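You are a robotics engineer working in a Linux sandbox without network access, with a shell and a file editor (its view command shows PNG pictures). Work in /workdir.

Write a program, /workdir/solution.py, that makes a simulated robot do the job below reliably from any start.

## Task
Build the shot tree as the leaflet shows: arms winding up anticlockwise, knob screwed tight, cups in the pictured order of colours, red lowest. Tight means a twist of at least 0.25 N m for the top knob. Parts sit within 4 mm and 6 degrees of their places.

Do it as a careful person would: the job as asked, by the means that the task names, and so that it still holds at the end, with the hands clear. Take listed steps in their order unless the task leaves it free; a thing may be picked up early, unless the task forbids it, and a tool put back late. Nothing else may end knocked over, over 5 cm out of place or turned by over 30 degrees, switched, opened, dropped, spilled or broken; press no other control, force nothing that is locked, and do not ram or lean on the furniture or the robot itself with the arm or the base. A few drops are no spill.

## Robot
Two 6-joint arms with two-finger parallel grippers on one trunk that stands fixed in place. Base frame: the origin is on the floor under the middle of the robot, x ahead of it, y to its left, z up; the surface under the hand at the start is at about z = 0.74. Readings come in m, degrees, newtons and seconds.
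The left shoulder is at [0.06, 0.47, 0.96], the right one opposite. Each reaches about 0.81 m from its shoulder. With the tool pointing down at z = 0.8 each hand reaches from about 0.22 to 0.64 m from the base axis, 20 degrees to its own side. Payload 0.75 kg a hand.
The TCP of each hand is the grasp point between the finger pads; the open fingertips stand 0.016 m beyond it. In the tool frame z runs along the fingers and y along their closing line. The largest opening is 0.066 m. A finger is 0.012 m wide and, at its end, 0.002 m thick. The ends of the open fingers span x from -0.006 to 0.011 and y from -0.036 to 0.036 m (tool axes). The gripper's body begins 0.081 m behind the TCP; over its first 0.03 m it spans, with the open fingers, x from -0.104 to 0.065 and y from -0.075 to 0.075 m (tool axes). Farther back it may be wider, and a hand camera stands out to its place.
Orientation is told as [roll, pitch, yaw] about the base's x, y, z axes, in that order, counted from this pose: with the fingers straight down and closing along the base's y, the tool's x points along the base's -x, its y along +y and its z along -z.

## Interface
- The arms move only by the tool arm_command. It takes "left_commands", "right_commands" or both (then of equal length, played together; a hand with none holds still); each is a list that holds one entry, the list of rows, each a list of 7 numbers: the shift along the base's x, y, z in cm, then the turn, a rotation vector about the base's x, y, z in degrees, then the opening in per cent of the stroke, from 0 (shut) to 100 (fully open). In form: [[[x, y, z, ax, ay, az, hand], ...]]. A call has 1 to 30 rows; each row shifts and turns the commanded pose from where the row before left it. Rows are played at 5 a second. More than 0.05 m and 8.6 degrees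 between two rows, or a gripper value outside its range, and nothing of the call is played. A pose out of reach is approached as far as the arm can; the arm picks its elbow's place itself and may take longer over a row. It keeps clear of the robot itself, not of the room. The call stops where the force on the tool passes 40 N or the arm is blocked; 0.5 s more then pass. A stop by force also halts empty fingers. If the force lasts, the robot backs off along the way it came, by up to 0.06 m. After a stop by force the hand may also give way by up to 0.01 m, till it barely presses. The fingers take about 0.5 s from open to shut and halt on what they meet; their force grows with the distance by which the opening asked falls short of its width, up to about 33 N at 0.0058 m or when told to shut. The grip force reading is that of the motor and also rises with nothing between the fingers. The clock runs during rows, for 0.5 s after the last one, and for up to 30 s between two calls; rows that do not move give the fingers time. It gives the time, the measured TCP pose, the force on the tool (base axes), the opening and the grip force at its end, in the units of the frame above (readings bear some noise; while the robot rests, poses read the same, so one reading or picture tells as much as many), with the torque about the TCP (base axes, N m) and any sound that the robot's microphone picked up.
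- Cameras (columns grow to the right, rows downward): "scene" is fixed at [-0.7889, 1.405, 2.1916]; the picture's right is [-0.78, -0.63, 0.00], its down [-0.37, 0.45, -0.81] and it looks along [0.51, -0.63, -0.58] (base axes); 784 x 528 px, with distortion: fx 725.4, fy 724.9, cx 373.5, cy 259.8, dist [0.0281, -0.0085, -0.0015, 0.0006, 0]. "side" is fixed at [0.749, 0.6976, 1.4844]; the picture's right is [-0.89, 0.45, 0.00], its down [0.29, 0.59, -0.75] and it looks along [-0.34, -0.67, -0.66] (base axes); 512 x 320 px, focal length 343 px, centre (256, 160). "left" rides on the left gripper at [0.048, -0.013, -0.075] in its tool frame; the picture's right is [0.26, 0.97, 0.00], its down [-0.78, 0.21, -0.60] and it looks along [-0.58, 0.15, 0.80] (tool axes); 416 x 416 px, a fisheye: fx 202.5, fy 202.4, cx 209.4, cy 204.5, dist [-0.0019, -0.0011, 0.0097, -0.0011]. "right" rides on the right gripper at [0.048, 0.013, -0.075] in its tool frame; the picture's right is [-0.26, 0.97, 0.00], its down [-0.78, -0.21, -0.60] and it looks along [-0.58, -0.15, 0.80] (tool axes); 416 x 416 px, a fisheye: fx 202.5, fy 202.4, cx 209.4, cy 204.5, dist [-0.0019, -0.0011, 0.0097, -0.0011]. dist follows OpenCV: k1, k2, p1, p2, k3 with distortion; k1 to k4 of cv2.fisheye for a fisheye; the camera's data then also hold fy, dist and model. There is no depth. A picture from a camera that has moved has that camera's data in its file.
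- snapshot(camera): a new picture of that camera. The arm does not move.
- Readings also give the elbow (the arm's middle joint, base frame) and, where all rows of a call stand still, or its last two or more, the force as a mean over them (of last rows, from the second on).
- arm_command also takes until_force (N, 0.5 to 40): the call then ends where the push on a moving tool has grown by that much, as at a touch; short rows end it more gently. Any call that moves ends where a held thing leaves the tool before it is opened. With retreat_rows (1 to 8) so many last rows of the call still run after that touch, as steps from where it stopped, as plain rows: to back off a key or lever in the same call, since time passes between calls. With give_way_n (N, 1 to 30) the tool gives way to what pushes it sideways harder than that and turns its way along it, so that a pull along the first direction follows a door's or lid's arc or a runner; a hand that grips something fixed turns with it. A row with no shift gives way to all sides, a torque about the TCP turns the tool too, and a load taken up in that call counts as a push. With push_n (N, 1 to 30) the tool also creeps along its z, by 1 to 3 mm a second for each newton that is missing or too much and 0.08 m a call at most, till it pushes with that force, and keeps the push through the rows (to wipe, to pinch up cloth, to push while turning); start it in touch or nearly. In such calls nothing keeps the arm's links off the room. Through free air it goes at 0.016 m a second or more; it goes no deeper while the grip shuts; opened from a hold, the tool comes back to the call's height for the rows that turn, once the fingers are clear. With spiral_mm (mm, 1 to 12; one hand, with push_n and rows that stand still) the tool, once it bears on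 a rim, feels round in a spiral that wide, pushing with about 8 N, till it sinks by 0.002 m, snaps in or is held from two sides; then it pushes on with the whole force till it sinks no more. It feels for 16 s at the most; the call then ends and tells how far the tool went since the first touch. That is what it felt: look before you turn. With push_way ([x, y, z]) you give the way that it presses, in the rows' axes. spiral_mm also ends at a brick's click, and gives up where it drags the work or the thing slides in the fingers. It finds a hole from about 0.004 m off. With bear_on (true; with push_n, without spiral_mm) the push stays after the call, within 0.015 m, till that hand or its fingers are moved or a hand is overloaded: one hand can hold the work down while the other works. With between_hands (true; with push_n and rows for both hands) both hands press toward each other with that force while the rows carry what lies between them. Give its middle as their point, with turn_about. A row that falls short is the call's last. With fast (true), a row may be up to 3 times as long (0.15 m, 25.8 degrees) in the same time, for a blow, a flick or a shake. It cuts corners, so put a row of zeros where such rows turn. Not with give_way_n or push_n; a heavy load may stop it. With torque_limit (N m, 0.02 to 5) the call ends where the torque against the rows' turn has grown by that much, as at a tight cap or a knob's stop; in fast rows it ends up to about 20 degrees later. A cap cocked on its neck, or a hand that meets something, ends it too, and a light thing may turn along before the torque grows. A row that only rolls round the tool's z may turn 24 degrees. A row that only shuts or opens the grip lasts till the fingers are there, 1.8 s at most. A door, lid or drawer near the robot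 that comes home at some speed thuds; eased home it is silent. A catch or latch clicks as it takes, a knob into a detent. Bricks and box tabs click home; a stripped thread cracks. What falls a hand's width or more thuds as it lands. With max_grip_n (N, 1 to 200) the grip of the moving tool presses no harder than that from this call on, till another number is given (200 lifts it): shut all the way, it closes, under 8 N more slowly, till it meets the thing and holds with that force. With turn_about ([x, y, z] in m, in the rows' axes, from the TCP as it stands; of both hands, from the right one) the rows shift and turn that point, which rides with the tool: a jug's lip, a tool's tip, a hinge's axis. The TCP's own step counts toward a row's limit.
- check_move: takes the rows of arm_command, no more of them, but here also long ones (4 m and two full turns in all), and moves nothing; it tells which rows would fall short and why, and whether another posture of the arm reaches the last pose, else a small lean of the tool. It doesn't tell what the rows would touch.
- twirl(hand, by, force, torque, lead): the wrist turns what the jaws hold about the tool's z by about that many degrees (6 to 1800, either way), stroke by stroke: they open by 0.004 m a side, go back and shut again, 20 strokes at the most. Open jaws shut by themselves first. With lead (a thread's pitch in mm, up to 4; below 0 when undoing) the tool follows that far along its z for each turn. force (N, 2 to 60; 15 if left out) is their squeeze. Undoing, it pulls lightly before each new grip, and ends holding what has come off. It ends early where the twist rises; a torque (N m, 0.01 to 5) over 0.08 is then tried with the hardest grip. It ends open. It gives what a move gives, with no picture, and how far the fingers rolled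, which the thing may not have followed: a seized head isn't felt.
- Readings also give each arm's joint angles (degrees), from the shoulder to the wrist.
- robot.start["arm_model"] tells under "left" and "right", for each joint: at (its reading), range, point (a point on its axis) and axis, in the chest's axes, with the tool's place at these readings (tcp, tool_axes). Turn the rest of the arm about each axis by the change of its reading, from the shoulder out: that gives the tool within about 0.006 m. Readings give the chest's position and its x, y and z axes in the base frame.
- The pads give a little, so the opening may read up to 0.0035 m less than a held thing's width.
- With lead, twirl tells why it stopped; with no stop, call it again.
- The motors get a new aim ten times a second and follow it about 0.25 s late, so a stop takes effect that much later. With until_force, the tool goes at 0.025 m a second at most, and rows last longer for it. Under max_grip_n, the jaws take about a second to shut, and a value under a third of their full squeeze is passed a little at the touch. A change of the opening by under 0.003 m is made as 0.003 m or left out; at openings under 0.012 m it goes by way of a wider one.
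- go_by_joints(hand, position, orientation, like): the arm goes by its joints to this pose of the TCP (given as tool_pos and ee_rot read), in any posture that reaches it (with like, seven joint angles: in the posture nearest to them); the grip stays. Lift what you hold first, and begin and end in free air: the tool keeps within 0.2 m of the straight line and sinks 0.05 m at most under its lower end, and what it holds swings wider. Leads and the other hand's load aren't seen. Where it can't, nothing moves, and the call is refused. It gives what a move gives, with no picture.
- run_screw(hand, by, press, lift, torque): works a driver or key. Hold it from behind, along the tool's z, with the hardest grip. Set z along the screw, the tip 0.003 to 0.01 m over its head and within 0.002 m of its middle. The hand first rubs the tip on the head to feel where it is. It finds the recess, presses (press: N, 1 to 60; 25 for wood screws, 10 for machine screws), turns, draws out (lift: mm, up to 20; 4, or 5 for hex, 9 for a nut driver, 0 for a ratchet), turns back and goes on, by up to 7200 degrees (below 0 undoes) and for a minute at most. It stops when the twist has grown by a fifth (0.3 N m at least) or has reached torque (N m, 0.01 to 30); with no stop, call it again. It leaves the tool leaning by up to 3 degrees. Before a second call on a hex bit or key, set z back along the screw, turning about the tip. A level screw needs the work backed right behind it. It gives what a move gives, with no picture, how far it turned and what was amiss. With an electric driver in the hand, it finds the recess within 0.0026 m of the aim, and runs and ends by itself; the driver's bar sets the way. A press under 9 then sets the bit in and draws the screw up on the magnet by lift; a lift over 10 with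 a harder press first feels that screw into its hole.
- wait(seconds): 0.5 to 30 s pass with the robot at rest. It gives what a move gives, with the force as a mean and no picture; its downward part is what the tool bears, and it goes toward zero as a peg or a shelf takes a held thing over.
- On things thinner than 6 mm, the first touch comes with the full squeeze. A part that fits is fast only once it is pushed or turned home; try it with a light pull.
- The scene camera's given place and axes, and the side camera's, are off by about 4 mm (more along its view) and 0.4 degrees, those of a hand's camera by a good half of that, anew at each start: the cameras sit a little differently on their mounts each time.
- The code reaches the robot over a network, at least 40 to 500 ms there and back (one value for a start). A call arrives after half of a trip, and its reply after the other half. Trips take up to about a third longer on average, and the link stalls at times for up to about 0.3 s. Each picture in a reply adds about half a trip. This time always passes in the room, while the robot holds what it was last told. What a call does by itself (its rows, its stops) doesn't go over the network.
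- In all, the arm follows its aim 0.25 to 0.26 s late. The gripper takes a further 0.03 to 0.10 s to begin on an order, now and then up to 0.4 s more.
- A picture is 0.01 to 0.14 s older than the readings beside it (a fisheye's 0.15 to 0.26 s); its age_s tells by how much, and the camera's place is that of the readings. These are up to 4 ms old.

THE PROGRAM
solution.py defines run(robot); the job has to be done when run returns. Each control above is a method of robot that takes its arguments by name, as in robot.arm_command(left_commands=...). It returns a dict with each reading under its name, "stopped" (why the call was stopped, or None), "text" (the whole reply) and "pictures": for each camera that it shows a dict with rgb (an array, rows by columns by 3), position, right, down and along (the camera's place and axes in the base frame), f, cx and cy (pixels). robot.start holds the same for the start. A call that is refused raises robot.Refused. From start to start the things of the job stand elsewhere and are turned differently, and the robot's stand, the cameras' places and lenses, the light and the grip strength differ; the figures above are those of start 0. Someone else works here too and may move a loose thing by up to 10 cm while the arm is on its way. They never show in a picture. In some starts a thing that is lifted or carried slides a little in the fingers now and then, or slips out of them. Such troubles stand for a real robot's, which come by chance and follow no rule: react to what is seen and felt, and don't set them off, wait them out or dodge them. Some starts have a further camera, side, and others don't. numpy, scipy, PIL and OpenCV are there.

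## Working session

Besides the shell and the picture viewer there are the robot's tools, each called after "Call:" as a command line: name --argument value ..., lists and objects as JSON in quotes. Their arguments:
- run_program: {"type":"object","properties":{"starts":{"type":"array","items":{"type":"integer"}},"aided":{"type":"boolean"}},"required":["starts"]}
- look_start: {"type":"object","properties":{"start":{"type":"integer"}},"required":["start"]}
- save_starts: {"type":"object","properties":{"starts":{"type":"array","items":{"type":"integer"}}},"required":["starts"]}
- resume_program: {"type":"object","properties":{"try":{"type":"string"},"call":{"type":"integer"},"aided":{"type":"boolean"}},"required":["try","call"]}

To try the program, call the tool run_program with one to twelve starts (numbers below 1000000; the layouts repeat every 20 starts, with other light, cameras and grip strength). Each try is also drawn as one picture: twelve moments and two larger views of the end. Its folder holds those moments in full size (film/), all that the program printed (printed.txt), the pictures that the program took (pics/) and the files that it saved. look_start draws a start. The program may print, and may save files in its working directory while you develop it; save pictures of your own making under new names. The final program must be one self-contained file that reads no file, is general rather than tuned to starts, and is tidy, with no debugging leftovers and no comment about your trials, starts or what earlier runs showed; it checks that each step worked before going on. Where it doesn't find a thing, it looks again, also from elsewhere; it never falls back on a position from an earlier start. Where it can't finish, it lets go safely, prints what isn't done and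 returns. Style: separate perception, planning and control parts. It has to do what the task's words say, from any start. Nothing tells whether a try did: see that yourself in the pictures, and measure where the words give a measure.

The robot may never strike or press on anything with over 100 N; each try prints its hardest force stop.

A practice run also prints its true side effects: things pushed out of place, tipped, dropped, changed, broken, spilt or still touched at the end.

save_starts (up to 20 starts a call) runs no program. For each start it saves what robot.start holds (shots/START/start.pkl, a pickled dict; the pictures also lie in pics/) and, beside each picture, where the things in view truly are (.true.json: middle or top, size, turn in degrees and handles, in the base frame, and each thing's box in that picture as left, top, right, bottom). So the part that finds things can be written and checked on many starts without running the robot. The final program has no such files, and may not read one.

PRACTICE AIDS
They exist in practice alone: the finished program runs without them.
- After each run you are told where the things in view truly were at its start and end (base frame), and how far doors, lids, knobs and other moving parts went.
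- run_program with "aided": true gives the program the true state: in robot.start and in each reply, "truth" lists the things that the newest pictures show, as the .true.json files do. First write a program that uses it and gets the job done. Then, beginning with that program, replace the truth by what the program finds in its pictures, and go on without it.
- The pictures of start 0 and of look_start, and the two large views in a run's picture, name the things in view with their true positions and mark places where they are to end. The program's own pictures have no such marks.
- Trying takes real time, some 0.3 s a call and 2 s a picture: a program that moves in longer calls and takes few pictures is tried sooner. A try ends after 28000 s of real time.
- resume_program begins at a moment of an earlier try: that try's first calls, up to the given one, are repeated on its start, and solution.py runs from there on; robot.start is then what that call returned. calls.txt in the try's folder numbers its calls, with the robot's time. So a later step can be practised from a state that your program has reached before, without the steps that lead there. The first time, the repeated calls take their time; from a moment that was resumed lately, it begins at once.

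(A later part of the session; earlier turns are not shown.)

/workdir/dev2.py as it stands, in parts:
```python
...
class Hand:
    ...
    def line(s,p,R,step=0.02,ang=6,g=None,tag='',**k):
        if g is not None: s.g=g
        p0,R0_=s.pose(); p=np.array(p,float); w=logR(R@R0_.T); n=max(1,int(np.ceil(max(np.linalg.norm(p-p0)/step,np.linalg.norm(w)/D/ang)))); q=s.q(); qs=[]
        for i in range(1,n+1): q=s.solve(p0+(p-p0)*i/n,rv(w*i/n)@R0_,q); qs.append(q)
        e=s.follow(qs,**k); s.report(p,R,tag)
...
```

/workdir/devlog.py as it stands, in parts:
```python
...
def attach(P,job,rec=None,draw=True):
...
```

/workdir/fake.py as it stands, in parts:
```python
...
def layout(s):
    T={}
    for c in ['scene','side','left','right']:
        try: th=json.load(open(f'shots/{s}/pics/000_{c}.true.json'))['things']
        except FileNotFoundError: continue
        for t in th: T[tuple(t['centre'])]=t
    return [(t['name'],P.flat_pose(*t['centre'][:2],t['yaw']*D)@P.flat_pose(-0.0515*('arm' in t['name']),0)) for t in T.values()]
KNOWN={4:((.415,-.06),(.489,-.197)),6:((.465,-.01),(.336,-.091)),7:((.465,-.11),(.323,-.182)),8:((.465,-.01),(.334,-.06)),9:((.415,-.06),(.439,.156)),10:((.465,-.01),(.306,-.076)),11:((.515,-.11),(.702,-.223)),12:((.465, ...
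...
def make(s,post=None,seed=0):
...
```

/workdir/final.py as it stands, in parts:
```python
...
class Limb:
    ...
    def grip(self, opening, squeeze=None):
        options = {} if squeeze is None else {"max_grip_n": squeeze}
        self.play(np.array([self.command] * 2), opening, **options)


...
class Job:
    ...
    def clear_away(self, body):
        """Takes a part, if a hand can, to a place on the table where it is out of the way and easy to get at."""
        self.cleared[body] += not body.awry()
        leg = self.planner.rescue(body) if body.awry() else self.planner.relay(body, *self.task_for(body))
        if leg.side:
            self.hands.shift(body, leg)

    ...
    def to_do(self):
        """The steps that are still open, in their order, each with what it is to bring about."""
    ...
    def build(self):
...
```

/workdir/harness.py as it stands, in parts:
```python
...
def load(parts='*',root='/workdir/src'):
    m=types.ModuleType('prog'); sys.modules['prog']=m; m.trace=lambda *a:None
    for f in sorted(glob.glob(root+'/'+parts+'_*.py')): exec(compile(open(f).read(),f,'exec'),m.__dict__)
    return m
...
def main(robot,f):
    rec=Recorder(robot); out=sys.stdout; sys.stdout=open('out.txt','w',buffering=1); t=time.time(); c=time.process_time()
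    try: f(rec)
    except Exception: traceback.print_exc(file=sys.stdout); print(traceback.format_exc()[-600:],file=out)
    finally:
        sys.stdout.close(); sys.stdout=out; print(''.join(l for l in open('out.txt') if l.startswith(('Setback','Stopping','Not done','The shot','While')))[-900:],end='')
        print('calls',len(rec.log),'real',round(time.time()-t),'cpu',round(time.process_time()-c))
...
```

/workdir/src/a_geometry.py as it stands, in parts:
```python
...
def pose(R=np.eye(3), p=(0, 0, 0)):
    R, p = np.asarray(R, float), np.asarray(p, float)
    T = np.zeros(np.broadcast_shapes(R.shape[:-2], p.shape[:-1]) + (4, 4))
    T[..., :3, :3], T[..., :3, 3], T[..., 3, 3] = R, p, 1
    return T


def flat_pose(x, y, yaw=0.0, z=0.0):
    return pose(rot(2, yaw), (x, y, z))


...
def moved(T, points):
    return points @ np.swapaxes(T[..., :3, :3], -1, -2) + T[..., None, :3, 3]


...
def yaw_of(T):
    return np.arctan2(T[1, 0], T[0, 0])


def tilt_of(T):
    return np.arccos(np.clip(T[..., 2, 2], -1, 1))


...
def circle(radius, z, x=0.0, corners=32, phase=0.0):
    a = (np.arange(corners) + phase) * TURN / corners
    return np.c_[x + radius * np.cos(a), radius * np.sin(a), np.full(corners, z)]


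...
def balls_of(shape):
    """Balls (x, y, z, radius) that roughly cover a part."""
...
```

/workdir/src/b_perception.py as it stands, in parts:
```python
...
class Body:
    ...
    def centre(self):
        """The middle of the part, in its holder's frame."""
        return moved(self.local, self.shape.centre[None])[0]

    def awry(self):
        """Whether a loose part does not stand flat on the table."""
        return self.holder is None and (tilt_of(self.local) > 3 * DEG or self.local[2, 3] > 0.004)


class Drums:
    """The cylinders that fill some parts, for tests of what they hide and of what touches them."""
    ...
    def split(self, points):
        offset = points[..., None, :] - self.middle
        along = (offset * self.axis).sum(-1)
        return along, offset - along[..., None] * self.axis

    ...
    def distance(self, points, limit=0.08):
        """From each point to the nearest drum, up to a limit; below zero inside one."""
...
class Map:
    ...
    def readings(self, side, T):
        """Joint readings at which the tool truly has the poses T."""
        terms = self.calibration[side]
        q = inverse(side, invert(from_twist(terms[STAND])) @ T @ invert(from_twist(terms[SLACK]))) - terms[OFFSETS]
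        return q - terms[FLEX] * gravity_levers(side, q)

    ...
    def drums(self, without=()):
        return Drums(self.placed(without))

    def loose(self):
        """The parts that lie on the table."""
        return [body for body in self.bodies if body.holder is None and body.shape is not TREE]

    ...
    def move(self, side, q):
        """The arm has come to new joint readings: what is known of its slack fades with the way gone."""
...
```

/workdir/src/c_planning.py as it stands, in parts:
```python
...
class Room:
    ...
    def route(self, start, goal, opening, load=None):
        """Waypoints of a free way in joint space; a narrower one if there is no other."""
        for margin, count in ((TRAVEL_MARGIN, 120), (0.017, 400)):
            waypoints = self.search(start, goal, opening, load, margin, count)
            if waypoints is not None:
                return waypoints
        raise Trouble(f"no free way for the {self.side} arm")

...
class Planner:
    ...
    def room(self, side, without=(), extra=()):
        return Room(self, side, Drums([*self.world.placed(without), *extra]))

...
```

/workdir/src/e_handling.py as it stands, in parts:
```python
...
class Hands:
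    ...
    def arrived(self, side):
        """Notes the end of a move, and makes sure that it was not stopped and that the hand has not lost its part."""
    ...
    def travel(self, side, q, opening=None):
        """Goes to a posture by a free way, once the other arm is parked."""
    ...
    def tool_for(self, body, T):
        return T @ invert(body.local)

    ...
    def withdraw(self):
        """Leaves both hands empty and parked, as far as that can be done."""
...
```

```bash
cd /workdir; cat dev_fault.py; cat dev_drop.py; cat devlog.py
```

```text
import os; os.environ['OMP_NUM_THREADS']=os.environ['OPENBLAS_NUM_THREADS']='1'
import sys; sys.path.insert(0,'/workdir')
import harness, devlog, cv2, numpy as np
cv2.setNumThreads(1)
P=harness.load()
def inject(job,robot):
    "practice only: the wrapper itself lets parts fall and spoils the map, to exercise the recovery"
    rng=np.random.default_rng(int(abs(robot.start['left_tool_pos'][0]*1e4+robot.start['right_tool_pos'][1]*1e7)))
    H=job.hands; W=job.world
    drops={'arm':{int(rng.integers(0,8))},'knob':{0} if rng.random()<0.5 else set(),'cup':set(rng.choice(8,2,replace=False).tolist())}
    spoil=int(rng.integers(1,18)) if rng.random()<0.45 else -1
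    print('FAULTS',drops,spoil); count={'arm':0,'knob':0,'cup':0}; total=[0]
    carry=H.carry_to_tree
    def my(body,side,T):
        k=count[body.shape.name]; count[body.shape.name]+=1; total[0]+=1
        if total[0]==spoil:
            a=rng.uniform(0,6.28); job.tree.local=P.flat_pose(0.04*np.cos(a),0.04*np.sin(a))@job.tree.local@P.flat_pose(0,0,rng.choice([-1,1])*0.2); print('FAULT tree')
        if k in drops[body.shape.name]:
            limb=H.limbs[side]; q=W.readings(side,H.tool_for(body,T))
            way=np.vstack([limb.q,H.planner.room(side,[body]).route(limb.q,q,limb.width,H.load(side))])
            u=rng.uniform(0,0.9)*(len(way)-1); i=int(u)
            limb.travel(np.vstack([way[1:i+1],way[i]+(u-i)*(way[i+1]-way[i])])); W.move(side,limb.q)
            print('FAULT drop',body.name,W.pose(body)[:3,3]*1000,P.tilt_of(W.pose(body))/P.DEG)
            limb.grip(0.066); limb.grip(0); H.arrived(side)
        return carry(body,side,T)
    H.carry_to_tree=my
def job(robot):
    def start(kind,*a):
        if kind=='job': devlog.attach(P,a[0],robot); inject(a[0],robot)
    P.trace=start
    P.run(robot)
def run(robot): harness.main(robot,job)
import os; os.environ['OMP_NUM_THREADS']=os.environ['OPENBLAS_NUM_THREADS']='1'
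import sys; sys.path.insert(0,'/workdir')
import harness, devlog, cv2, numpy as np
cv2.setNumThreads(1)
P=harness.load()
def inject(job,robot):
    "practice only: the wrapper itself lets parts fall and spoils the map, to exercise the recovery"
    rng=np.random.default_rng(int(abs(robot.start['left_tool_pos'][0]*1e4+robot.start['right_tool_pos'][1]*1e7)))
    H=job.hands; W=job.world
    drops={'arm':set(range(0,12,2)),'knob':set(),'cup':set()}; spoil=-1
    todo=job.to_do; job.to_do=lambda:todo()[:1] if count['arm']<12 and len(job.stack)<7 else []; job.inspect=lambda:[]
    print('FAULTS',drops,spoil); count={'arm':0,'knob':0,'cup':0}; total=[0]; P.MOST_TRIES=30; P.MOST_STEPS=22
    carry=H.carry_to_tree
    def my(body,side,T):
        k=count[body.shape.name]; count[body.shape.name]+=1; total[0]+=1
        if total[0]==spoil:
            a=rng.uniform(0,6.28); job.tree.local=P.flat_pose(0.04*np.cos(a),0.04*np.sin(a))@job.tree.local@P.flat_pose(0,0,rng.choice([-1,1])*0.2); print('FAULT tree')
        if k in drops[body.shape.name]:
            limb=H.limbs[side]; q=W.readings(side,H.tool_for(body,T))
            way=np.vstack([limb.q,H.planner.room(side,[body]).route(limb.q,q,limb.width,H.load(side))])
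            u=rng.uniform(0,0.8)*(len(way)-1); i=int(u)
            limb.travel(np.vstack([way[1:i+1],way[i]+(u-i)*(way[i+1]-way[i])])); W.move(side,limb.q)
            print('FAULT drop',body.name,W.pose(body)[:3,3]*1000,P.tilt_of(W.pose(body))/P.DEG)
            limb.grip(0.066); limb.grip(0); H.arrived(side)
        return carry(body,side,T)
    H.carry_to_tree=my
def job(robot):
    def start(kind,*a):
        if kind=='job': devlog.attach(P,a[0],robot); inject(a[0],robot)
    P.trace=start
    P.run(robot)
def run(robot): harness.main(robot,job)
import numpy as np,pickle,cv2,os
def attach(P,job,rec=None,draw=True):
    D=P.DEG; fits=[]; W=job.world; os.makedirs('ov',exist_ok=True)
    def n(): return len(rec.log)-1 if rec else 0
    def trace(kind,*a):
        if kind=='force': a[0].force=a[1]
        elif kind=='fit':
            v,b,e,share,f=a; T=P.invert(v.camera)@W.pose(b)@P.from_twist(f.twist); fits.append((b,share,f,v.project(P.moved(T,e.points)),v))
        elif kind=='look':
            v=a[0]; F=[f for f in fits if f[4] is v]; fits.clear()
            print('   look c%d'%n(),' '.join('%s%s:%.2f/%.2f/%d'%(b.name[:3],'*' if b.holder in P.SIDES else '',s,f.quality,f.surprise) for b,s,f,_,_ in F if b.holder in P.SIDES or b.shape is P.TREE or f.quality<0.6 or f.surprise>15),'n',len(F),*['LOST '+b.name for b in W.bodies if b.lost])
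            if draw:
                im=cv2.resize(np.clip(v.tone[:,:,::-1]*185,0,255).astype(np.uint8),None,fx=2,fy=2,interpolation=cv2.INTER_CUBIC)
                for b,s,f,px,_ in F:
                    for p in px: cv2.circle(im,(int(round(p[0]*2+.5)),int(round(p[1]*2+.5))),1,(0,255,0) if b.seen else (0,0,255),-1)
                cv2.imwrite('ov/%04d.jpg'%n(),im,[1,88])
        elif kind=='travel': print('   travel c%d'%n(),a[0][0],a[1]/D)
        elif kind=='path':
            T=W.tool(a[0]); L=job.hands.limbs[a[0]]; print('   path c%d'%n(),a[0][0],'at',T[:3,3]*1000,'err',(T[:3,3]-a[1][:3,3])*1000,P.to_twist(P.pose(T[:3,:3]@a[1][:3,:3].T))[3:]/D,'F',L.force,'T',L.torque,'w %.1f'%(L.width*1000))
        elif kind=='align': print('   align',a[0]/[1e-3,1e-3,D])
        elif kind=='again': print('   again c%d'%n(),a[0].name,*['| %.2f q %.2f c(%d %d %d) tilt %d up(%.1f %.1f) yaw %d%s'%(sc,q,*(P.moved(T,a[0].shape.centre[None])[0]*1000),P.tilt_of(T)/D,*T[2,:2],P.yaw_of(T)/D,' on' if on else '') for sc,q,T,on in a[1]])
        elif kind=='found': a[1]<0.45 and print('weak',a[0],a[1])
        elif kind=='yaw': print('yaw',((a[0]-a[0].min())[::2]*1000).round().astype(int))
        elif kind=='step':
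            o=[]
            for x in a:
                if getattr(x,'dtype',None)==P.Grasp: T=x['tool']; x='tilt %d %s az %d%s cost %.1f'%(round(np.arccos(-T[2,2])/D),'top' if T[2,0]>0 else 'below',round(np.arctan2(T[1,2],T[0,2])/D),' dish' if T[0,3]>0.05 else '',x['cost'])
                o.append(round(float(x),4) if isinstance(x,float) else x)
            print('c%d'%n(),*o)
        else: print('  ',kind,*a)
    P.trace=trace
```

```bash
cd /workdir; cat > dev_cups.py <<'E'
import os; os.environ['OMP_NUM_THREADS']=os.environ['OPENBLAS_NUM_THREADS']='1'
import sys; sys.path.insert(0,'/workdir')
import harness, devlog, cv2, numpy as np
cv2.setNumThreads(1)
P=harness.load()
def inject(job,robot):
    "practice only: the wrapper itself lets cups and the knob fall while they are cleared away, to exercise the recovery"
    rng=np.random.default_rng(int(abs(robot.start['left_tool_pos'][0]*1e4+robot.start['right_tool_pos'][1]*1e7)))
    H=job.hands; W=job.world; order=rng.permutation(8).tolist(); queue=[order[0],'k',order[1],order[2],'k',order[3],order[4],None]; armed=[None]
    def step():
        k=queue.pop(0)
        print('STATE',[(b.name,round(P.tilt_of(b.local)/P.DEG)) for b in W.loose() if b.awry() or b.lost])
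        if k is None: return
        body=job.knob if k=='k' else job.cups[k]
        if body.awry(): return
        armed[0]=body
        try: job.clear_away(body)
        finally: armed[0]=None
    job.to_do=lambda:[('drop',step)]*len(queue); job.inspect=lambda:[]
    P.MOST_TRIES=5; P.MOST_STEPS=22
    carry=H.carry
    def my(body,side,T):
        if armed[0] is body:
            armed[0]=None
            limb=H.limbs[side]; q=W.readings(side,H.tool_for(body,T))
            way=np.vstack([limb.q,H.planner.room(side,[body]).route(limb.q,q,limb.width,H.load(side))])
            u=max(rng.uniform(-0.3,0.9),0)*(len(way)-1); i=int(u)
            limb.travel(np.vstack([way[1:i+1],way[i]+(u-i)*(way[i+1]-way[i])])); W.move(side,limb.q)
            print('FAULT drop',body.name,W.pose(body)[:3,3]*1000,P.tilt_of(W.pose(body))/P.DEG)
            limb.grip(0.066); limb.grip(0); H.arrived(side)
        return carry(body,side,T)
    H.carry=my
def job(robot):
    def start(kind,*a):
        if kind=='job': devlog.attach(P,a[0],robot); inject(a[0],robot)
    P.trace=start
    P.run(robot)
def run(robot): harness.main(robot,job)
E
rm -rf old/src_036; cp -r src old/src_036; cp dev_cups.py solution.py
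```

```text
(no output)
```

Call:
run_program --starts '[904,906,910,913,915,918]'

```text
start 904: the program ran to its end; ended at 770 s after 299 calls; force stops 0; side effects: none; picture: runs/036_start904/film.png
truly, at the start (base frame, m): tree arm middle [0.278, 0.239, 0.75], turned -96.0 degrees; red shot cup middle [0.297, -0.514, 0.768], turned -164.0 degrees; tree arm middle [0.265, -0.369, 0.75], turned -92.0 degrees; orange shot cup middle [0.595, 0.28, 0.768], turned 106.0 degrees; tree arm middle [0.265, -0.032, 0.75], turned 125.0 degrees; yellow shot cup middle [0.596, -0.437, 0.768], turned 35.0 degrees; tree arm middle [0.335, -0.242, 0.75], turned -88.0 degrees; green shot cup middle [0.377, 0.272, 0.768], turned 137.0 degrees; tree arm middle [0.382, 0.122, 0.75], turned -106.0 degrees; teal shot cup middle [0.557, -0.326, 0.768], turned -97.0 degrees; tree arm middle [0.453, -0.35, 0.75], turned -123.0 degrees; blue shot cup middle [0.677, 0.13, 0.768], turned -40.0 degrees; tree arm middle [0.498, 0.118, 0.75], turned -97.0 degrees; purple shot cup middle [0.572, -0.525, 0.768], turned 39.0 degrees; tree arm middle [0.404, -0.539, 0.75], turned -96.0 degrees; pink shot cup middle [0.346, 0.379, 0.768], turned 132.0 degrees
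truly, at the end (base frame, m): tree arm middle [0.278, 0.239, 0.75], turned -96.0 degrees; red shot cup middle [0.297, -0.514, 0.768], turned -164.0 degrees; tree arm middle [0.265, -0.369, 0.75], turned -92.0 degrees; orange shot cup middle [0.313, 0.109, 0.768], turned 120.0 degrees; tree arm middle [0.265, -0.032, 0.75], turned 125.0 degrees; yellow shot cup middle [0.55, -0.386, 0.768], turned 175.0 degrees; tree arm middle [0.335, -0.242, 0.75], turned -88.0 degrees; green shot cup middle [0.377, 0.27, 0.768], turned 137.0 degrees; tree arm middle [0.382, 0.123, 0.75], turned -105.0 degrees; teal shot cup middle [0.372, -0.435, 0.768], turned -100.0 degrees; tree arm middle [0.453, -0.35, 0.75], turned -123.0 degrees; blue shot cup middle [0.677, 0.13, 0.768], turned -40.0 degrees; tree arm middle [0.498, 0.118, 0.75], turned -97.0 degrees; purple shot cup middle [0.572, -0.525, 0.768], turned 39.0 degrees; tree arm middle [0.404, -0.539, 0.75], turned -96.0 degrees; pink shot cup middle [0.311, 0.426, 0.768], turned -103.0 degrees
Setback: the yellow cup slipped out of the right hand
Setback: the knob slipped out of the right hand
Setback: the green cup slipped out of the left hand
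Setback: the teal cup slipped out of the right hand
Setback: the teal cup has shifted
Setback: the knob slipped out of the right hand
Setback: the orange cup slipped out of the left hand
Setback: the pink cup slipped out of the left hand
The shot tree is built.
calls 300 real 567 cpu 49

start 906: the program ran to its end; ended at 1005 s after 355 calls; force stops 0; side effects: none; picture: runs/036_start906/film.png
truly, at the start (base frame, m): tree arm middle [0.365, 0.28, 0.75], turned -179.0 degrees; red shot cup middle [0.617, -0.356, 0.768], turned 123.0 degrees; tree arm middle [0.312, -0.252, 0.75], turned -67.0 degrees; orange shot cup middle [0.392, 0.383, 0.768], turned -112.0 degrees; tree arm middle [0.297, 0.035, 0.75], turned -132.0 degrees; yellow shot cup middle [0.491, -0.407, 0.768], turned 173.0 degrees; tree arm middle [0.414, -0.261, 0.75], turned 96.0 degrees; green shot cup middle [0.318, 0.388, 0.768], turned 67.0 degrees; tree arm middle [0.499, 0.168, 0.75], turned 78.0 degrees; teal shot cup middle [0.508, -0.215, 0.768], turned 9.0 degrees; tree arm middle [0.529, -0.285, 0.75], turned 0.0 degrees; blue shot cup middle [0.32, 0.169, 0.768], turned -136.0 degrees; tree arm middle [0.61, 0.14, 0.75], turned 76.0 degrees; purple shot cup middle [0.331, -0.383, 0.768], turned 116.0 degrees; tree arm middle [0.643, -0.106, 0.75], turned -111.0 degrees; pink shot cup middle [0.523, 0.373, 0.768], turned -130.0 degrees
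truly, at the end (base frame, m): tree arm middle [0.365, 0.28, 0.75], turned -179.0 degrees; red shot cup middle [0.617, -0.356, 0.768], turned 123.0 degrees; tree arm middle [0.312, -0.252, 0.75], turned -67.0 degrees; orange shot cup middle [0.392, 0.383, 0.768], turned -112.0 degrees; tree arm middle [0.297, 0.035, 0.75], turned -132.0 degrees; yellow shot cup middle [0.491, -0.407, 0.768], turned 173.0 degrees; tree arm middle [0.415, -0.262, 0.75], turned 94.0 degrees; green shot cup middle [0.318, 0.388, 0.768], turned 67.0 degrees; tree arm middle [0.499, 0.168, 0.75], turned 78.0 degrees; teal shot cup middle [0.508, -0.215, 0.768], turned 9.0 degrees; tree arm middle [0.529, -0.285, 0.75], turned 0.0 degrees; blue shot cup middle [0.32, 0.169, 0.768], turned -136.0 degrees; tree arm middle [0.61, 0.14, 0.75], turned 76.0 degrees; purple shot cup middle [0.317, -0.066, 0.768], turned -131.0 degrees; tree arm middle [0.643, -0.106, 0.75], turned -111.0 degrees; pink shot cup middle [0.523, 0.373, 0.768], turned -130.0 degrees
Setback: the purple cup slipped out of the right hand
Setback: the knob slipped out of the right hand
Setback: cannot find the knob
Setback: cannot find the knob
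Setback: cannot find the knob
Setback: cannot find the knob
Setback: cannot find the knob
Not done: drop, drop, drop, drop, drop, drop
calls 356 real 700 cpu 100

start 910: the program ran to its end; ended at 943 s after 437 calls; force stops 0; side effects: none; picture: runs/036_start910/film.png
truly, at the start (base frame, m): tree arm middle [0.301, 0.193, 0.75], turned 77.0 degrees; red shot cup middle [0.547, -0.14, 0.768], turned 1.0 degrees; tree arm middle [0.288, -0.229, 0.75], turned -101.0 degrees; orange shot cup middle [0.383, 0.357, 0.768], turned 122.0 degrees; tree arm middle [0.394, 0.207, 0.75], turned 87.0 degrees; yellow shot cup middle [0.52, -0.447, 0.768], turned 77.0 degrees; tree arm middle [0.42, -0.187, 0.75], turned -87.0 degrees; green shot cup middle [0.483, 0.4, 0.768], turned 178.0 degrees; tree arm middle [0.524, 0.216, 0.75], turned -178.0 degrees; teal shot cup middle [0.502, -0.231, 0.768], turned -31.0 degrees; tree arm middle [0.545, -0.322, 0.75], turned 11.0 degrees; blue shot cup middle [0.568, 0.423, 0.768], turned -3.0 degrees; tree arm middle [0.625, 0.114, 0.75], turned 177.0 degrees; purple shot cup middle [0.384, -0.332, 0.768], turned -176.0 degrees; tree arm middle [0.633, -0.012, 0.75], turned 63.0 degrees; pink shot cup middle [0.616, 0.335, 0.768], turned 141.0 degrees
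truly, at the end (base frame, m): tree arm middle [0.3, 0.193, 0.75], turned 77.0 degrees; red shot cup middle [0.547, -0.14, 0.768], turned 1.0 degrees; tree arm middle [0.287, -0.229, 0.75], turned -102.0 degrees; orange shot cup middle [0.325, 0.072, 0.768], turned 160.0 degrees; tree arm middle [0.394, 0.207, 0.75], turned 87.0 degrees; yellow shot cup middle [0.52, -0.447, 0.768], turned 77.0 degrees; tree arm middle [0.42, -0.187, 0.75], turned -87.0 degrees; green shot cup middle [0.492, 0.276, 0.768], turned -169.0 degrees; tree arm middle [0.524, 0.216, 0.75], turned -178.0 degrees; teal shot cup middle [0.38, -0.386, 0.768], turned 74.0 degrees; tree arm middle [0.545, -0.322, 0.75], turned 11.0 degrees; blue shot cup middle [0.346, 0.3, 0.768], turned -49.0 degrees; tree arm middle [0.625, 0.114, 0.75], turned 177.0 degrees; purple shot cup middle [0.265, -0.432, 0.768], turned 178.0 degrees; tree arm middle [0.633, -0.012, 0.75], turned 63.0 degrees; pink shot cup middle [0.329, 0.391, 0.768], turned -171.0 degrees
Setback: the orange cup slipped out of the left hand
Setback: the knob slipped out of the right hand
Setback: the blue cup slipped out of the left hand
Setback: cannot get the fingers round the blue cup
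Setback: the pink cup slipped out of the left hand
Setback: the knob slipped out of the right hand
Setback: the teal cup slipped out of the right hand
Setback: the green cup slipped out of the left hand
The shot tree is built.
calls 438 real 719 cpu 74

start 913: the program ran to its end; ended at 731 s after 288 calls; force stops 0; side effects: none; picture: runs/036_start913/film.png
truly, at the start (base frame, m): tree arm middle [0.332, 0.289, 0.75], turned 23.0 degrees; red shot cup middle [0.429, -0.374, 0.768], turned 9.0 degrees; tree arm middle [0.307, -0.153, 0.75], turned 66.0 degrees; orange shot cup middle [0.308, 0.407, 0.768], turned -117.0 degrees; tree arm middle [0.318, 0.035, 0.75], turned -78.0 degrees; yellow shot cup middle [0.56, -0.429, 0.768], turned 56.0 degrees; tree arm middle [0.417, -0.217, 0.75], turned -91.0 degrees; green shot cup middle [0.468, 0.37, 0.768], turned -164.0 degrees; tree arm middle [0.489, 0.219, 0.75], turned 91.0 degrees; teal shot cup middle [0.429, -0.499, 0.768], turned -28.0 degrees; tree arm middle [0.532, -0.248, 0.75], turned -114.0 degrees; blue shot cup middle [0.545, 0.406, 0.768], turned 86.0 degrees; tree arm middle [0.609, 0.268, 0.75], turned -44.0 degrees; purple shot cup middle [0.34, -0.33, 0.768], turned 157.0 degrees; tree arm middle [0.648, -0.031, 0.75], turned 50.0 degrees; pink shot cup middle [0.655, 0.14, 0.768], turned 44.0 degrees
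truly, at the end (base frame, m): tree arm middle [0.332, 0.289, 0.75], turned 23.0 degrees; red shot cup middle [0.347, -0.264, 0.768], turned 45.0 degrees; tree arm middle [0.307, -0.153, 0.75], turned 66.0 degrees; orange shot cup middle [0.308, 0.407, 0.768], turned -117.0 degrees; tree arm middle [0.318, 0.035, 0.75], turned -78.0 degrees; yellow shot cup middle [0.56, -0.429, 0.768], turned 56.0 degrees; tree arm middle [0.417, -0.217, 0.75], turned -91.0 degrees; green shot cup middle [0.349, 0.241, 0.768], turned -69.0 degrees; tree arm middle [0.489, 0.219, 0.75], turned 91.0 degrees; teal shot cup middle [0.429, -0.499, 0.768], turned -28.0 degrees; tree arm middle [0.532, -0.248, 0.75], turned -114.0 degrees; blue shot cup middle [0.545, 0.406, 0.768], turned 86.0 degrees; tree arm middle [0.609, 0.268, 0.75], turned -44.0 degrees; purple shot cup middle [0.341, -0.422, 0.768], turned 89.0 degrees; tree arm middle [0.648, -0.031, 0.75], turned 50.0 degrees; pink shot cup middle [0.655, 0.14, 0.768], turned 44.0 degrees
Setback: the yellow cup slipped out of the right hand
Setback: the knob slipped out of the left hand
Setback: cannot make out how the knob lies
Setback: the green cup slipped out of the left hand
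Setback: the pink cup slipped out of the left hand
Setback: the knob slipped out of the left hand
Setback: the red cup slipped out of the right hand
Setback: the purple cup slipped out of the right hand
The shot tree is built.
calls 289 real 518 cpu 47

start 915: the program ran to its end; ended at 808 s after 340 calls; force stops 0; side effects: none; picture: runs/036_start915/film.png
truly, at the start (base frame, m): tree arm middle [0.316, 0.094, 0.75], turned -109.0 degrees; red shot cup middle [0.474, -0.398, 0.768], turned -171.0 degrees; tree arm middle [0.325, -0.19, 0.75], turned -97.0 degrees; orange shot cup middle [0.42, 0.41, 0.768], turned 86.0 degrees; tree arm middle [0.402, 0.201, 0.75], turned 87.0 degrees; yellow shot cup middle [0.573, -0.15, 0.768], turned 47.0 degrees; tree arm middle [0.412, -0.192, 0.75], turned -92.0 degrees; green shot cup middle [0.538, 0.322, 0.768], turned -154.0 degrees; tree arm middle [0.495, 0.168, 0.75], turned 79.0 degrees; teal shot cup middle [0.35, -0.441, 0.768], turned 44.0 degrees; tree arm middle [0.484, -0.236, 0.75], turned -90.0 degrees; blue shot cup middle [0.455, 0.316, 0.768], turned 163.0 degrees; tree arm middle [0.664, 0.273, 0.75], turned 100.0 degrees; purple shot cup middle [0.285, -0.367, 0.768], turned 78.0 degrees; tree arm middle [0.581, -0.335, 0.75], turned -68.0 degrees; pink shot cup middle [0.626, 0.062, 0.768], turned 59.0 degrees
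truly, at the end (base frame, m): tree arm middle [0.316, 0.094, 0.75], turned -109.0 degrees; red shot cup middle [0.474, -0.398, 0.768], turned -171.0 degrees; tree arm middle [0.325, -0.19, 0.75], turned -97.0 degrees; orange shot cup middle [0.413, 0.368, 0.768], turned 29.0 degrees; tree arm middle [0.402, 0.201, 0.75], turned 87.0 degrees; yellow shot cup middle [0.354, -0.314, 0.768], turned 101.0 degrees; tree arm middle [0.412, -0.192, 0.75], turned -92.0 degrees; green shot cup middle [0.595, 0.351, 0.768], turned -166.0 degrees; tree arm middle [0.495, 0.168, 0.75], turned 79.0 degrees; teal shot cup middle [0.35, -0.441, 0.768], turned 44.0 degrees; tree arm middle [0.484, -0.236, 0.75], turned -90.0 degrees; blue shot cup middle [0.28, 0.209, 0.768], turned -133.0 degrees; tree arm middle [0.664, 0.273, 0.75], turned 100.0 degrees; purple shot cup middle [0.333, -0.39, 0.768], turned 80.0 degrees; tree arm middle [0.581, -0.335, 0.75], turned -68.0 degrees; pink shot cup middle [0.597, 0.106, 0.768], turned -167.0 degrees
Setback: the yellow cup slipped out of the right hand
Setback: the knob slipped out of the right hand
Setback: the green cup slipped out of the left hand
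Setback: the blue cup slipped out of the left hand
Setback: the knob slipped out of the right hand
Setback: the orange cup slipped out of the left hand
Setback: the pink cup slipped out of the left hand
The shot tree is built.
calls 341 real 596 cpu 55

start 918: the program ran to its end; ended at 1000 s after 331 calls; force stops 0; side effects: none; picture: runs/036_start918/film.png
truly, at the start (base frame, m): tree arm middle [0.304, -0.043, 0.75], turned -51.0 degrees; red shot cup middle [0.512, -0.455, 0.768], turned -22.0 degrees; tree arm middle [0.29, -0.35, 0.75], turned 116.0 degrees; orange shot cup middle [0.489, 0.311, 0.768], turned 125.0 degrees; tree arm middle [0.336, 0.082, 0.75], turned 170.0 degrees; yellow shot cup middle [0.518, -0.551, 0.768], turned -2.0 degrees; tree arm middle [0.409, -0.344, 0.75], turned -86.0 degrees; green shot cup middle [0.395, 0.301, 0.768], turned -41.0 degrees; tree arm middle [0.653, 0.077, 0.75], turned -4.0 degrees; teal shot cup middle [0.406, -0.226, 0.768], turned -178.0 degrees; tree arm middle [0.492, -0.303, 0.75], turned -91.0 degrees; blue shot cup middle [0.377, 0.202, 0.768], turned -42.0 degrees; tree arm middle [0.595, 0.226, 0.75], turned -58.0 degrees; purple shot cup middle [0.292, -0.486, 0.768], turned -156.0 degrees; tree arm middle [0.586, -0.376, 0.75], turned 86.0 degrees; pink shot cup middle [0.466, 0.209, 0.768], turned 78.0 degrees
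truly, at the end (base frame, m): tree arm middle [0.304, -0.043, 0.75], turned -51.0 degrees; red shot cup middle [0.512, -0.455, 0.768], turned -22.0 degrees; tree arm middle [0.29, -0.35, 0.75], turned 116.0 degrees; orange shot cup middle [0.489, 0.311, 0.768], turned 125.0 degrees; tree arm middle [0.336, 0.082, 0.75], turned 170.0 degrees; yellow shot cup middle [0.518, -0.551, 0.768], turned -2.0 degrees; tree arm middle [0.409, -0.344, 0.75], turned -86.0 degrees; green shot cup middle [0.383, 0.139, 0.768], turned -16.0 degrees; tree arm middle [0.653, 0.077, 0.75], turned -4.0 degrees; teal shot cup middle [0.406, -0.226, 0.768], turned -178.0 degrees; tree arm middle [0.492, -0.303, 0.75], turned -91.0 degrees; blue shot cup middle [0.904, 0.836, 0.02], turned -39.0 degrees; tree arm middle [0.595, 0.226, 0.75], turned -58.0 degrees; purple shot cup middle [0.292, -0.486, 0.768], turned -156.0 degrees; tree arm middle [0.586, -0.376, 0.75], turned 86.0 degrees; pink shot cup middle [0.466, 0.209, 0.768], turned 78.0 degrees
Setback: the green cup slipped out of the left hand
Setback: the knob slipped out of the right hand
Setback: the blue cup slipped out of the left hand
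Setback: cannot find the blue cup
Setback: cannot find the blue cup
Setback: cannot find the blue cup
Setback: cannot find the blue cup
Setback: cannot find the blue cup
Not done: drop, drop, drop, drop, drop
calls 332 real 686 cpu 76
```

```bash
cd /workdir; grep -n "FAULT\|again\|TROUBLE\|clear away" runs/036_start906/out.txt | cut -c1-260 | sed -n 1,32p; grep -h "FAULT\|again.*knob" runs/036_start9{04,10,13,15,18}/out.txt | grep knob| cut -c1-200
```

```text
11:c42 clear away purple cup False 0.1279 0.0
22:FAULT drop purple cup [ 327.3  -242.84   56.69] 0.38896513831665785
23:c52 TROUBLE the purple cup slipped out of the right hand
30:   again c57 purple cup | 1.24 q 0.98 c(332 -184 19) tilt 84 up(-1.0 0.0) yaw 85 | 1.24 q 0.98 c(331 -184 20) tilt 84 up(-1.0 0.1) yaw 129 | 0.51 q 0.36 c(309 -194 29) tilt 1 up(-0.0 0.0) yaw 1
37:   again c64 purple cup | 1.17 q 0.92 c(331 -184 21) tilt 85 up(-1.0 -0.0) yaw 70 | 1.17 q 0.91 c(331 -184 21) tilt 85 up(-1.0 0.2) yaw 147 | 1.17 q 0.91 c(331 -184 21) tilt 85 up(-1.0 -0.1) yaw 40
38:c64 clear away purple cup True 6.1548 0.0
61:c81 clear away knob False 0.199 0.0
74:FAULT drop knob [ 404.13 -227.7   129.85] 16.975720102767752
75:c92 TROUBLE the knob slipped out of the right hand
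82:   again c97 knob | 0.95 q 0.69 c(347 -192 25) tilt 5 up(-0.0 0.1) yaw 0 | 0.95 q 0.69 c(345 -190 23) tilt 179 up(0.0 0.0) yaw -179 | 0.92 q 0.62 c(349 -190 12) tilt 0 up(0.0 0.0) yaw 1
89:   again c105 knob | 0.93 q 0.67 c(346 -177 24) tilt 5 up(-0.0 0.1) yaw 0
90:c105 clear away purple cup False 0.2375 0.0
113:   again c126 arm | 1.09 q 0.95 c(412 -265 7) tilt 0 up(-0.0 -0.0) yaw 94 | 1.08 q 0.94 c(413 -265 7) tilt 1 up(-0.0 -0.0) yaw 94 | 1.08 q 0.94 c(412 -265 7) tilt 0 up(0.0 -0.0) yaw 94
119:   again c131 knob | 0.64 q 0.47 c(284 -210 22) tilt 4 up(0.1 0.0) yaw -1 | 0.44 q 0.42 c(280 -208 23) tilt 179 up(0.0 0.0) yaw -177 | 0.38 q 0.34 c(281 -210 24) tilt 179 up(0.0 -0.0) yaw 177
122:   again c133 knob
125:   again c136 knob
128:   again c138 knob
131:   again c140 knob | 0.61 q 0.36 c(220 -215 6) tilt 106 up(-1.0 -0.0) yaw 111
134:   again c143 knob
137:   again c145 knob
140:   again c147 knob | 0.57 q 0.31 c(224 -211 16) tilt 109 up(-0.9 -0.0) yaw -107
143:   again c149 knob
146:   again c151 knob | 0.72 q 0.42 c(216 -322 12) tilt 0 up(-0.0 0.0) yaw 0 | 0.26 q 0.00 c(222 -239 23) tilt 0 up(-0.0 0.0) yaw 0
150:   again c155 knob | 0.26 q 0.00 c(222 -239 23) tilt 0 up(-0.0 0.0) yaw 0
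153:   again c157 knob
156:   again c159 knob | -0.04 q 0.00 c(331 -174 24) tilt 4 up(-0.0 0.1) yaw 0
159:   again c162 knob | 0.70 q 0.44 c(265 595 23) tilt 110 up(-0.9 -0.0) yaw 147 | 0.64 q 0.38 c(263 594 16) tilt 110 up(-0.9 0.0) yaw 151 | 0.06 q 0.00 c(331 -174 24) tilt 4 up(-0.0 0.1) yaw 0
162:   again c164 knob
165:   again c166 knob | 0.30 q 0.00 c(225 -25 16) tilt 0 up(0.0 -0.0) yaw 0
168:   again c168 knob | 0.58 q 0.32 c(230 -90 32) tilt 106 up(-1.0 -0.0) yaw 108
171:   again c170 knob | 0.58 q 0.32 c(230 -90 32) tilt 106 up(-1.0 -0.0) yaw 108
172:c170 TROUBLE cannot find the knob
FAULT drop knob [ 463.78 -335.12   50.45] 6.31414888163277
   again c116 knob | 1.30 q 1.00 c(437 -321 13) tilt 0 up(0.0 -0.0) yaw 0 | 1.30 q 1.00 c(437 -321 13) tilt 0 up(-0.0 0.0) yaw -7 | 1.30 q 1.00 c(437 -321 13) tilt 0 up(-0.0 -0.0) yaw 1
FAULT drop knob [ 392.26 -353.27   54.93] 26.007136248484986
   again c208 knob | 1.30 q 1.00 c(369 -366 13) tilt 0 up(-0.0 0.0) yaw -1 | 1.30 q 1.00 c(369 -366 13) tilt 0 up(0.0 0.0) yaw 0 | 1.30 q 1.00 c(369 -366 14) tilt 2 up(0.0 0.0) yaw 2
FAULT drop knob [307.65 -73.07  53.54] 0.14320613510323094
   again c110 knob | 1.30 q 1.00 c(306 -72 13) tilt 0 up(0.0 -0.0) yaw 0 | 1.30 q 1.00 c(306 -72 13) tilt 0 up(0.0 -0.0) yaw -1 | 1.30 q 1.00 c(306 -72 13) tilt 1 up(0.0 -0.0) yaw 2
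FAULT drop knob [ 328.03 -269.27   67.33] 4.849743603074989
   again c312 knob | 1.24 q 0.98 c(370 -305 16) tilt 112 up(-0.9 -0.0) yaw -95 | 1.22 q 0.96 c(369 -305 18) tilt 113 up(-0.9 -0.1) yaw -82 | 0.97 q 0.67 c(372 -307 12) tilt 1 up(0.0 0.0) yaw -2
   again c319 knob | 1.19 q 0.93 c(369 -305 16) tilt 113 up(-0.9 -0.1) yaw -86 | 0.70 q 0.44 c(230 -253 31) tilt 171 up(-0.0 -0.2) yaw 178 | 0.67 q 0.41 c(229 -248 28) tilt 116 up(-0.9 -0.1) yaw -95
   again c355 knob | 1.30 q 1.00 c(383 -313 13) tilt 0 up(0.0 -0.0) yaw 0 | 1.30 q 1.00 c(383 -313 14) tilt 1 up(0.0 -0.0) yaw 0 | 1.26 q 1.00 c(383 -313 14) tilt 3 up(-0.0 -0.0) yaw 103
FAULT drop knob [342.88 158.57  51.23] 8.506322491215439
   again c80 knob | 0.85 q 0.55 c(343 151 14) tilt 0 up(-0.0 0.0) yaw 0 | 0.73 q 0.47 c(345 152 18) tilt 108 up(-0.9 0.0) yaw -127 | 0.72 q 0.46 c(345 151 21) tilt 115 up(-0.9 0.1) yaw -131
   again c88 knob | 0.70 q 0.44 c(347 155 13) tilt 10 up(0.2 -0.1) yaw -5 | 0.70 q 0.44 c(345 156 14) tilt 164 up(-0.1 0.2) yaw 172 | 0.66 q 0.36 c(218 363 13) tilt 0 up(0.0 0.0) yaw -18
   again c92 knob | 1.26 q 1.00 c(346 152 17) tilt 113 up(-0.9 0.0) yaw 118 | 1.26 q 1.00 c(346 152 17) tilt 115 up(-0.9 0.1) yaw 107 | 1.04 q 0.78 c(344 155 13) tilt 174 up(-0.1 -0.0) yaw -177
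   again c98 knob | 1.20 q 0.94 c(345 152 17) tilt 115 up(-0.9 -0.0) yaw 122 | 0.74 q 0.48 c(347 155 14) tilt 9 up(0.1 -0.1) yaw 1 | 0.66 q 0.41 c(218 367 23) tilt 2 up(-0.0 0.0) yaw -12
   again c119 knob | 1.30 q 1.00 c(360 173 13) tilt 0 up(0.0 -0.0) yaw 0 | 1.30 q 1.00 c(360 173 15) tilt 1 up(0.0 -0.0) yaw -3 | 1.12 q 0.86 c(364 171 5) tilt 127 up(-0.8 0.2) yaw 130
FAULT drop knob [323.25 175.39  53.39] 0.1943576353133155
   again c196 knob | 1.30 q 1.00 c(315 178 13) tilt 0 up(0.0 -0.0) yaw -1 | 1.30 q 1.00 c(315 178 13) tilt 0 up(0.0 -0.0) yaw -3 | 1.30 q 1.00 c(315 178 13) tilt 0 up(0.0 -0.0) yaw 0
FAULT drop knob [317.16 -27.65  54.2 ] 0.023049913693755655
   again c143 knob | 1.30 q 1.00 c(316 -27 13) tilt 0 up(0.0 0.0) yaw -1 | 1.30 q 1.00 c(316 -27 13) tilt 0 up(0.0 0.0) yaw -5 | 1.30 q 1.00 c(316 -27 14) tilt 1 up(0.0 0.0) yaw 1
FAULT drop knob [351.39 -56.12  64.85] 5.252363107796319
   again c279 knob | 1.30 q 1.00 c(363 -74 15) tilt 0 up(0.0 0.0) yaw 0 | 1.30 q 1.00 c(364 -74 13) tilt 0 up(0.0 -0.0) yaw 0 | 1.30 q 1.00 c(364 -74 14) tilt 1 up(0.0 -0.0) yaw 0
FAULT drop knob [ 327.   -155.79   54.59] 0.24954153482305652
   again c99 knob | 1.30 q 1.00 c(326 -155 13) tilt 0 up(0.0 -0.0) yaw 0 | 1.30 q 1.00 c(326 -155 13) tilt 0 up(0.0 -0.0) yaw -2 | 1.30 q 1.00 c(326 -155 14) tilt 1 up(0.0 -0.0) yaw -2
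```

View /workdir/runs/036_start906/film.png

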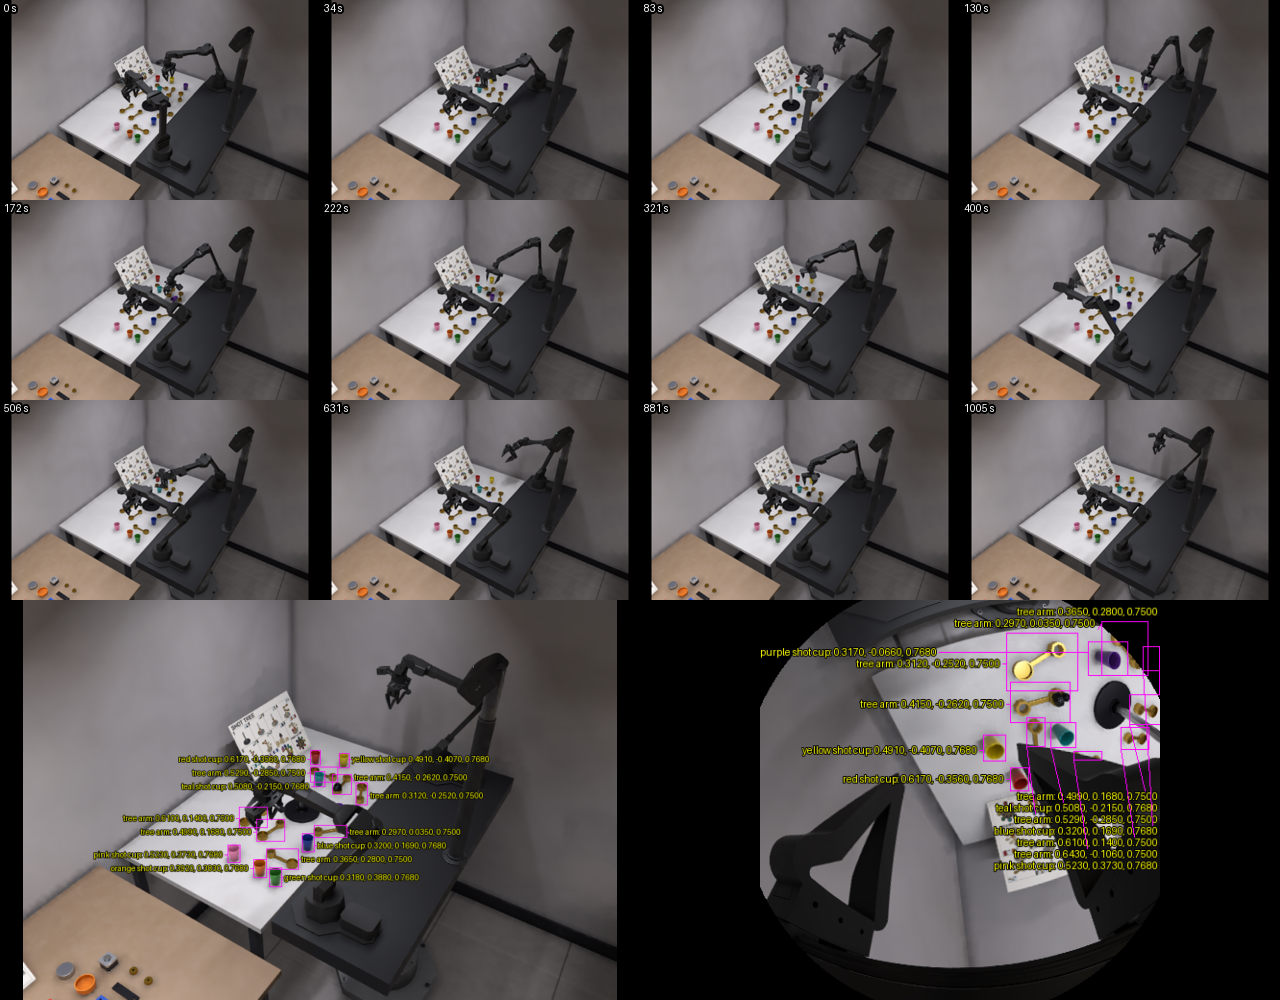

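```bash
cd /workdir; cat > z4.py <<'E'
import fake,numpy as np,cv2,re,glob
P=fake.P
im=np.full((700,1400,3),255,np.uint8)
px=lambda p:(int(700-p[1]*1000),int(880-p[0]*1000))
gaps=[];pts=[]
for s in range(20):
    R,j=fake.make(s); W=j.world
    for b in W.bodies[1:-1]:
        T=b.local
        if b.shape is P.ARM:
            a,c=T[:3,3],P.moved(T,np.array([[0.098,0,0]]))[0]; cv2.line(im,px(a),px(c),(0,150,200),1); cv2.circle(im,px(a),3,(0,100,160),-1)
        else: cv2.circle(im,px(T[:3,3]),5,(200,60,60),-1)
        balls=P.balls_of(b.shape); g=(W.drums([b,j.knob,j.tree]).distance(P.moved(T,balls[:,:3]),0.2)-balls[:,3]).min()
        gt=(P.Drums([(P.TREE,j.tree.local)]).distance(P.moved(T,balls[:,:3]),0.2)-balls[:,3]).min()
        gaps.append((s,b.shape is P.ARM,g,gt))
    cv2.circle(im,px(j.tree.local[:3,3]),78,(0,0,0),1)
for k,(t,kn) in fake.KNOWN.items(): cv2.circle(im,px(kn),6,(0,0,255),2)
for x in np.arange(0.2,0.85,0.1): cv2.line(im,px((x,0.7)),px((x,-0.7)),(220,220,220)); cv2.putText(im,'%.1f'%x,px((x,0.69)),0,0.5,(0,0,0))
for y in np.arange(-0.6,0.65,0.2): cv2.putText(im,'%.1f'%y,px((0.19,y)),0,0.5,(0,0,0))
cv2.imwrite('v/a.png',im); g=np.array(gaps)
print(np.percentile(g[g[:,1]==1,2]*1000,[0,2,10,25,50,75]),np.percentile(g[g[:,1]==0,2]*1000,[0,2,10,25,50,75]),np.sort(g[:,3])[:20]*1000)
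E
python3 z4.py
```

```text
[25.32 27.99 33.18 40.21 50.26 65.95] [23.92 29.49 38.32 44.13 57.05 72.01] [23.72 24.3  27.2  27.73 32.04 33.72 35.67 36.68 37.11 37.59 37.8  37.9  41.82 42.86 43.6  45.22 45.25 45.86 46.01 46.29]
```

View /workdir/v/a.png

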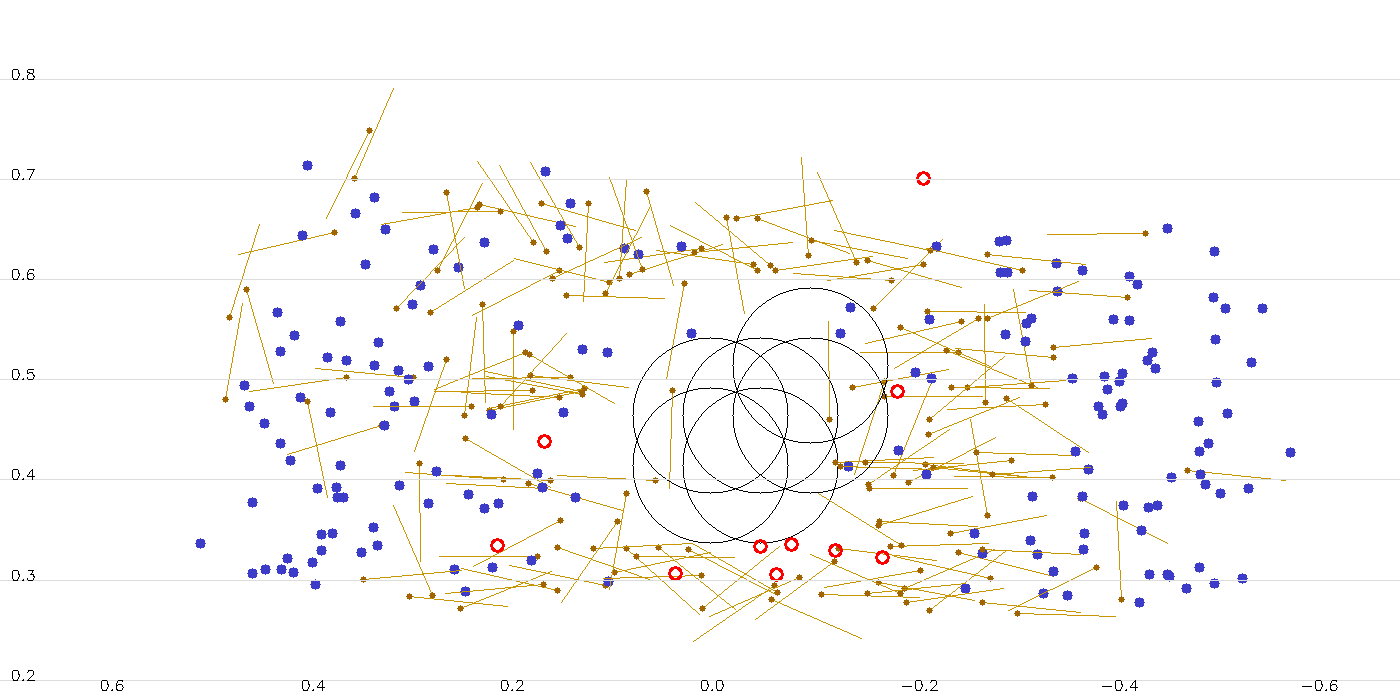

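```bash
cd /workdir; cat > synth.py <<'E'
"kinematic flow test on made-up layouts"
import fake,sys,time,numpy as np,devlog
P=fake.P; D=P.DEG
ALL=[(n,T) for s in range(20) for n,T in fake.layout(s)]
ARMS=[P.moved(T,np.array([[0.05,0,0]]))[0,:2] for n,T in ALL if 'arm' in n]; CUPS=[T[:2,3] for n,T in ALL if 'arm' not in n]
def make(s):
    R,j=fake.make(0,seed=1+s); W=j.world; rng=np.random.default_rng(s)
    j.tree.local=P.flat_pose(rng.choice([0.365,0.415,0.465,0.515,0.565],p=[.05,.3,.4,.2,.05]),rng.choice([-0.16,-0.11,-0.06,-0.01,0.04,0.09],p=[.05,.25,.25,.3,.1,.05]),rng.uniform(0,1)*(s%2))
    done=[j.tree]
    for b in j.arms+[j.knob]+j.cups:
        dr=P.Drums([(o.shape,o.local) for o in done]); balls=P.balls_of(b.shape); pool=ARMS if b.shape is P.ARM else CUPS if b.shape is P.CUP else ARMS+CUPS
        while 1:
            c=pool[rng.integers(len(pool))]+rng.normal(0,0.025,2)
            T=P.flat_pose(*c,rng.uniform(0,6.28))@P.flat_pose(-b.shape.centre[0],0); pts=P.moved(T,balls[:,:3])
            if (dr.distance(pts)-balls[:,3]).min()>0.024 and pts[:,0].min()>0.235 and abs(pts[:,1]).max()<0.58: break
        b.local=T; done.append(b)
    return R,j
if __name__=='__main__':
  for s in eval(sys.argv[1]):
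    R,j=make(s); t=time.process_time(); out=[]
    def trace(kind,*a):
        if kind=='step':
            if a[0]=='reach': out.append('%s%s%.1f'%(a[1].split()[0][:3],a[2][0].upper(),a[3]['cost']))
            elif a[0]=='put down': out.append('>')
            elif a[0]=='arc': out.append('arc%d'%a[1])
            elif a[0]=='TROUBLE': out.append('!!%s!!'%a[1])
    P.trace=trace
    if len(sys.argv)>2: devlog.attach(P,j,R,False)
    j.build(); j.hands.withdraw()
    print(s,'FAILED' if j.to_do() else 'ok',j.tree.local[:2,3],round(P.yaw_of(j.tree.local)/D),'calls',len(R.log),'cpu %d'%(time.process_time()-t),' '.join(out),flush=True)
E
(nohup python3 synth.py "range(0,60)" > f0.txt 2>&1 &  nohup python3 synth.py "range(60,120)" > f1.txt 2>&1; wait); grep -c " ok " f0.txt f1.txt
```

```text
Still running in the background as job /tmp/bash_jobs.1000/73c258bcd68c (pid 28638).
```

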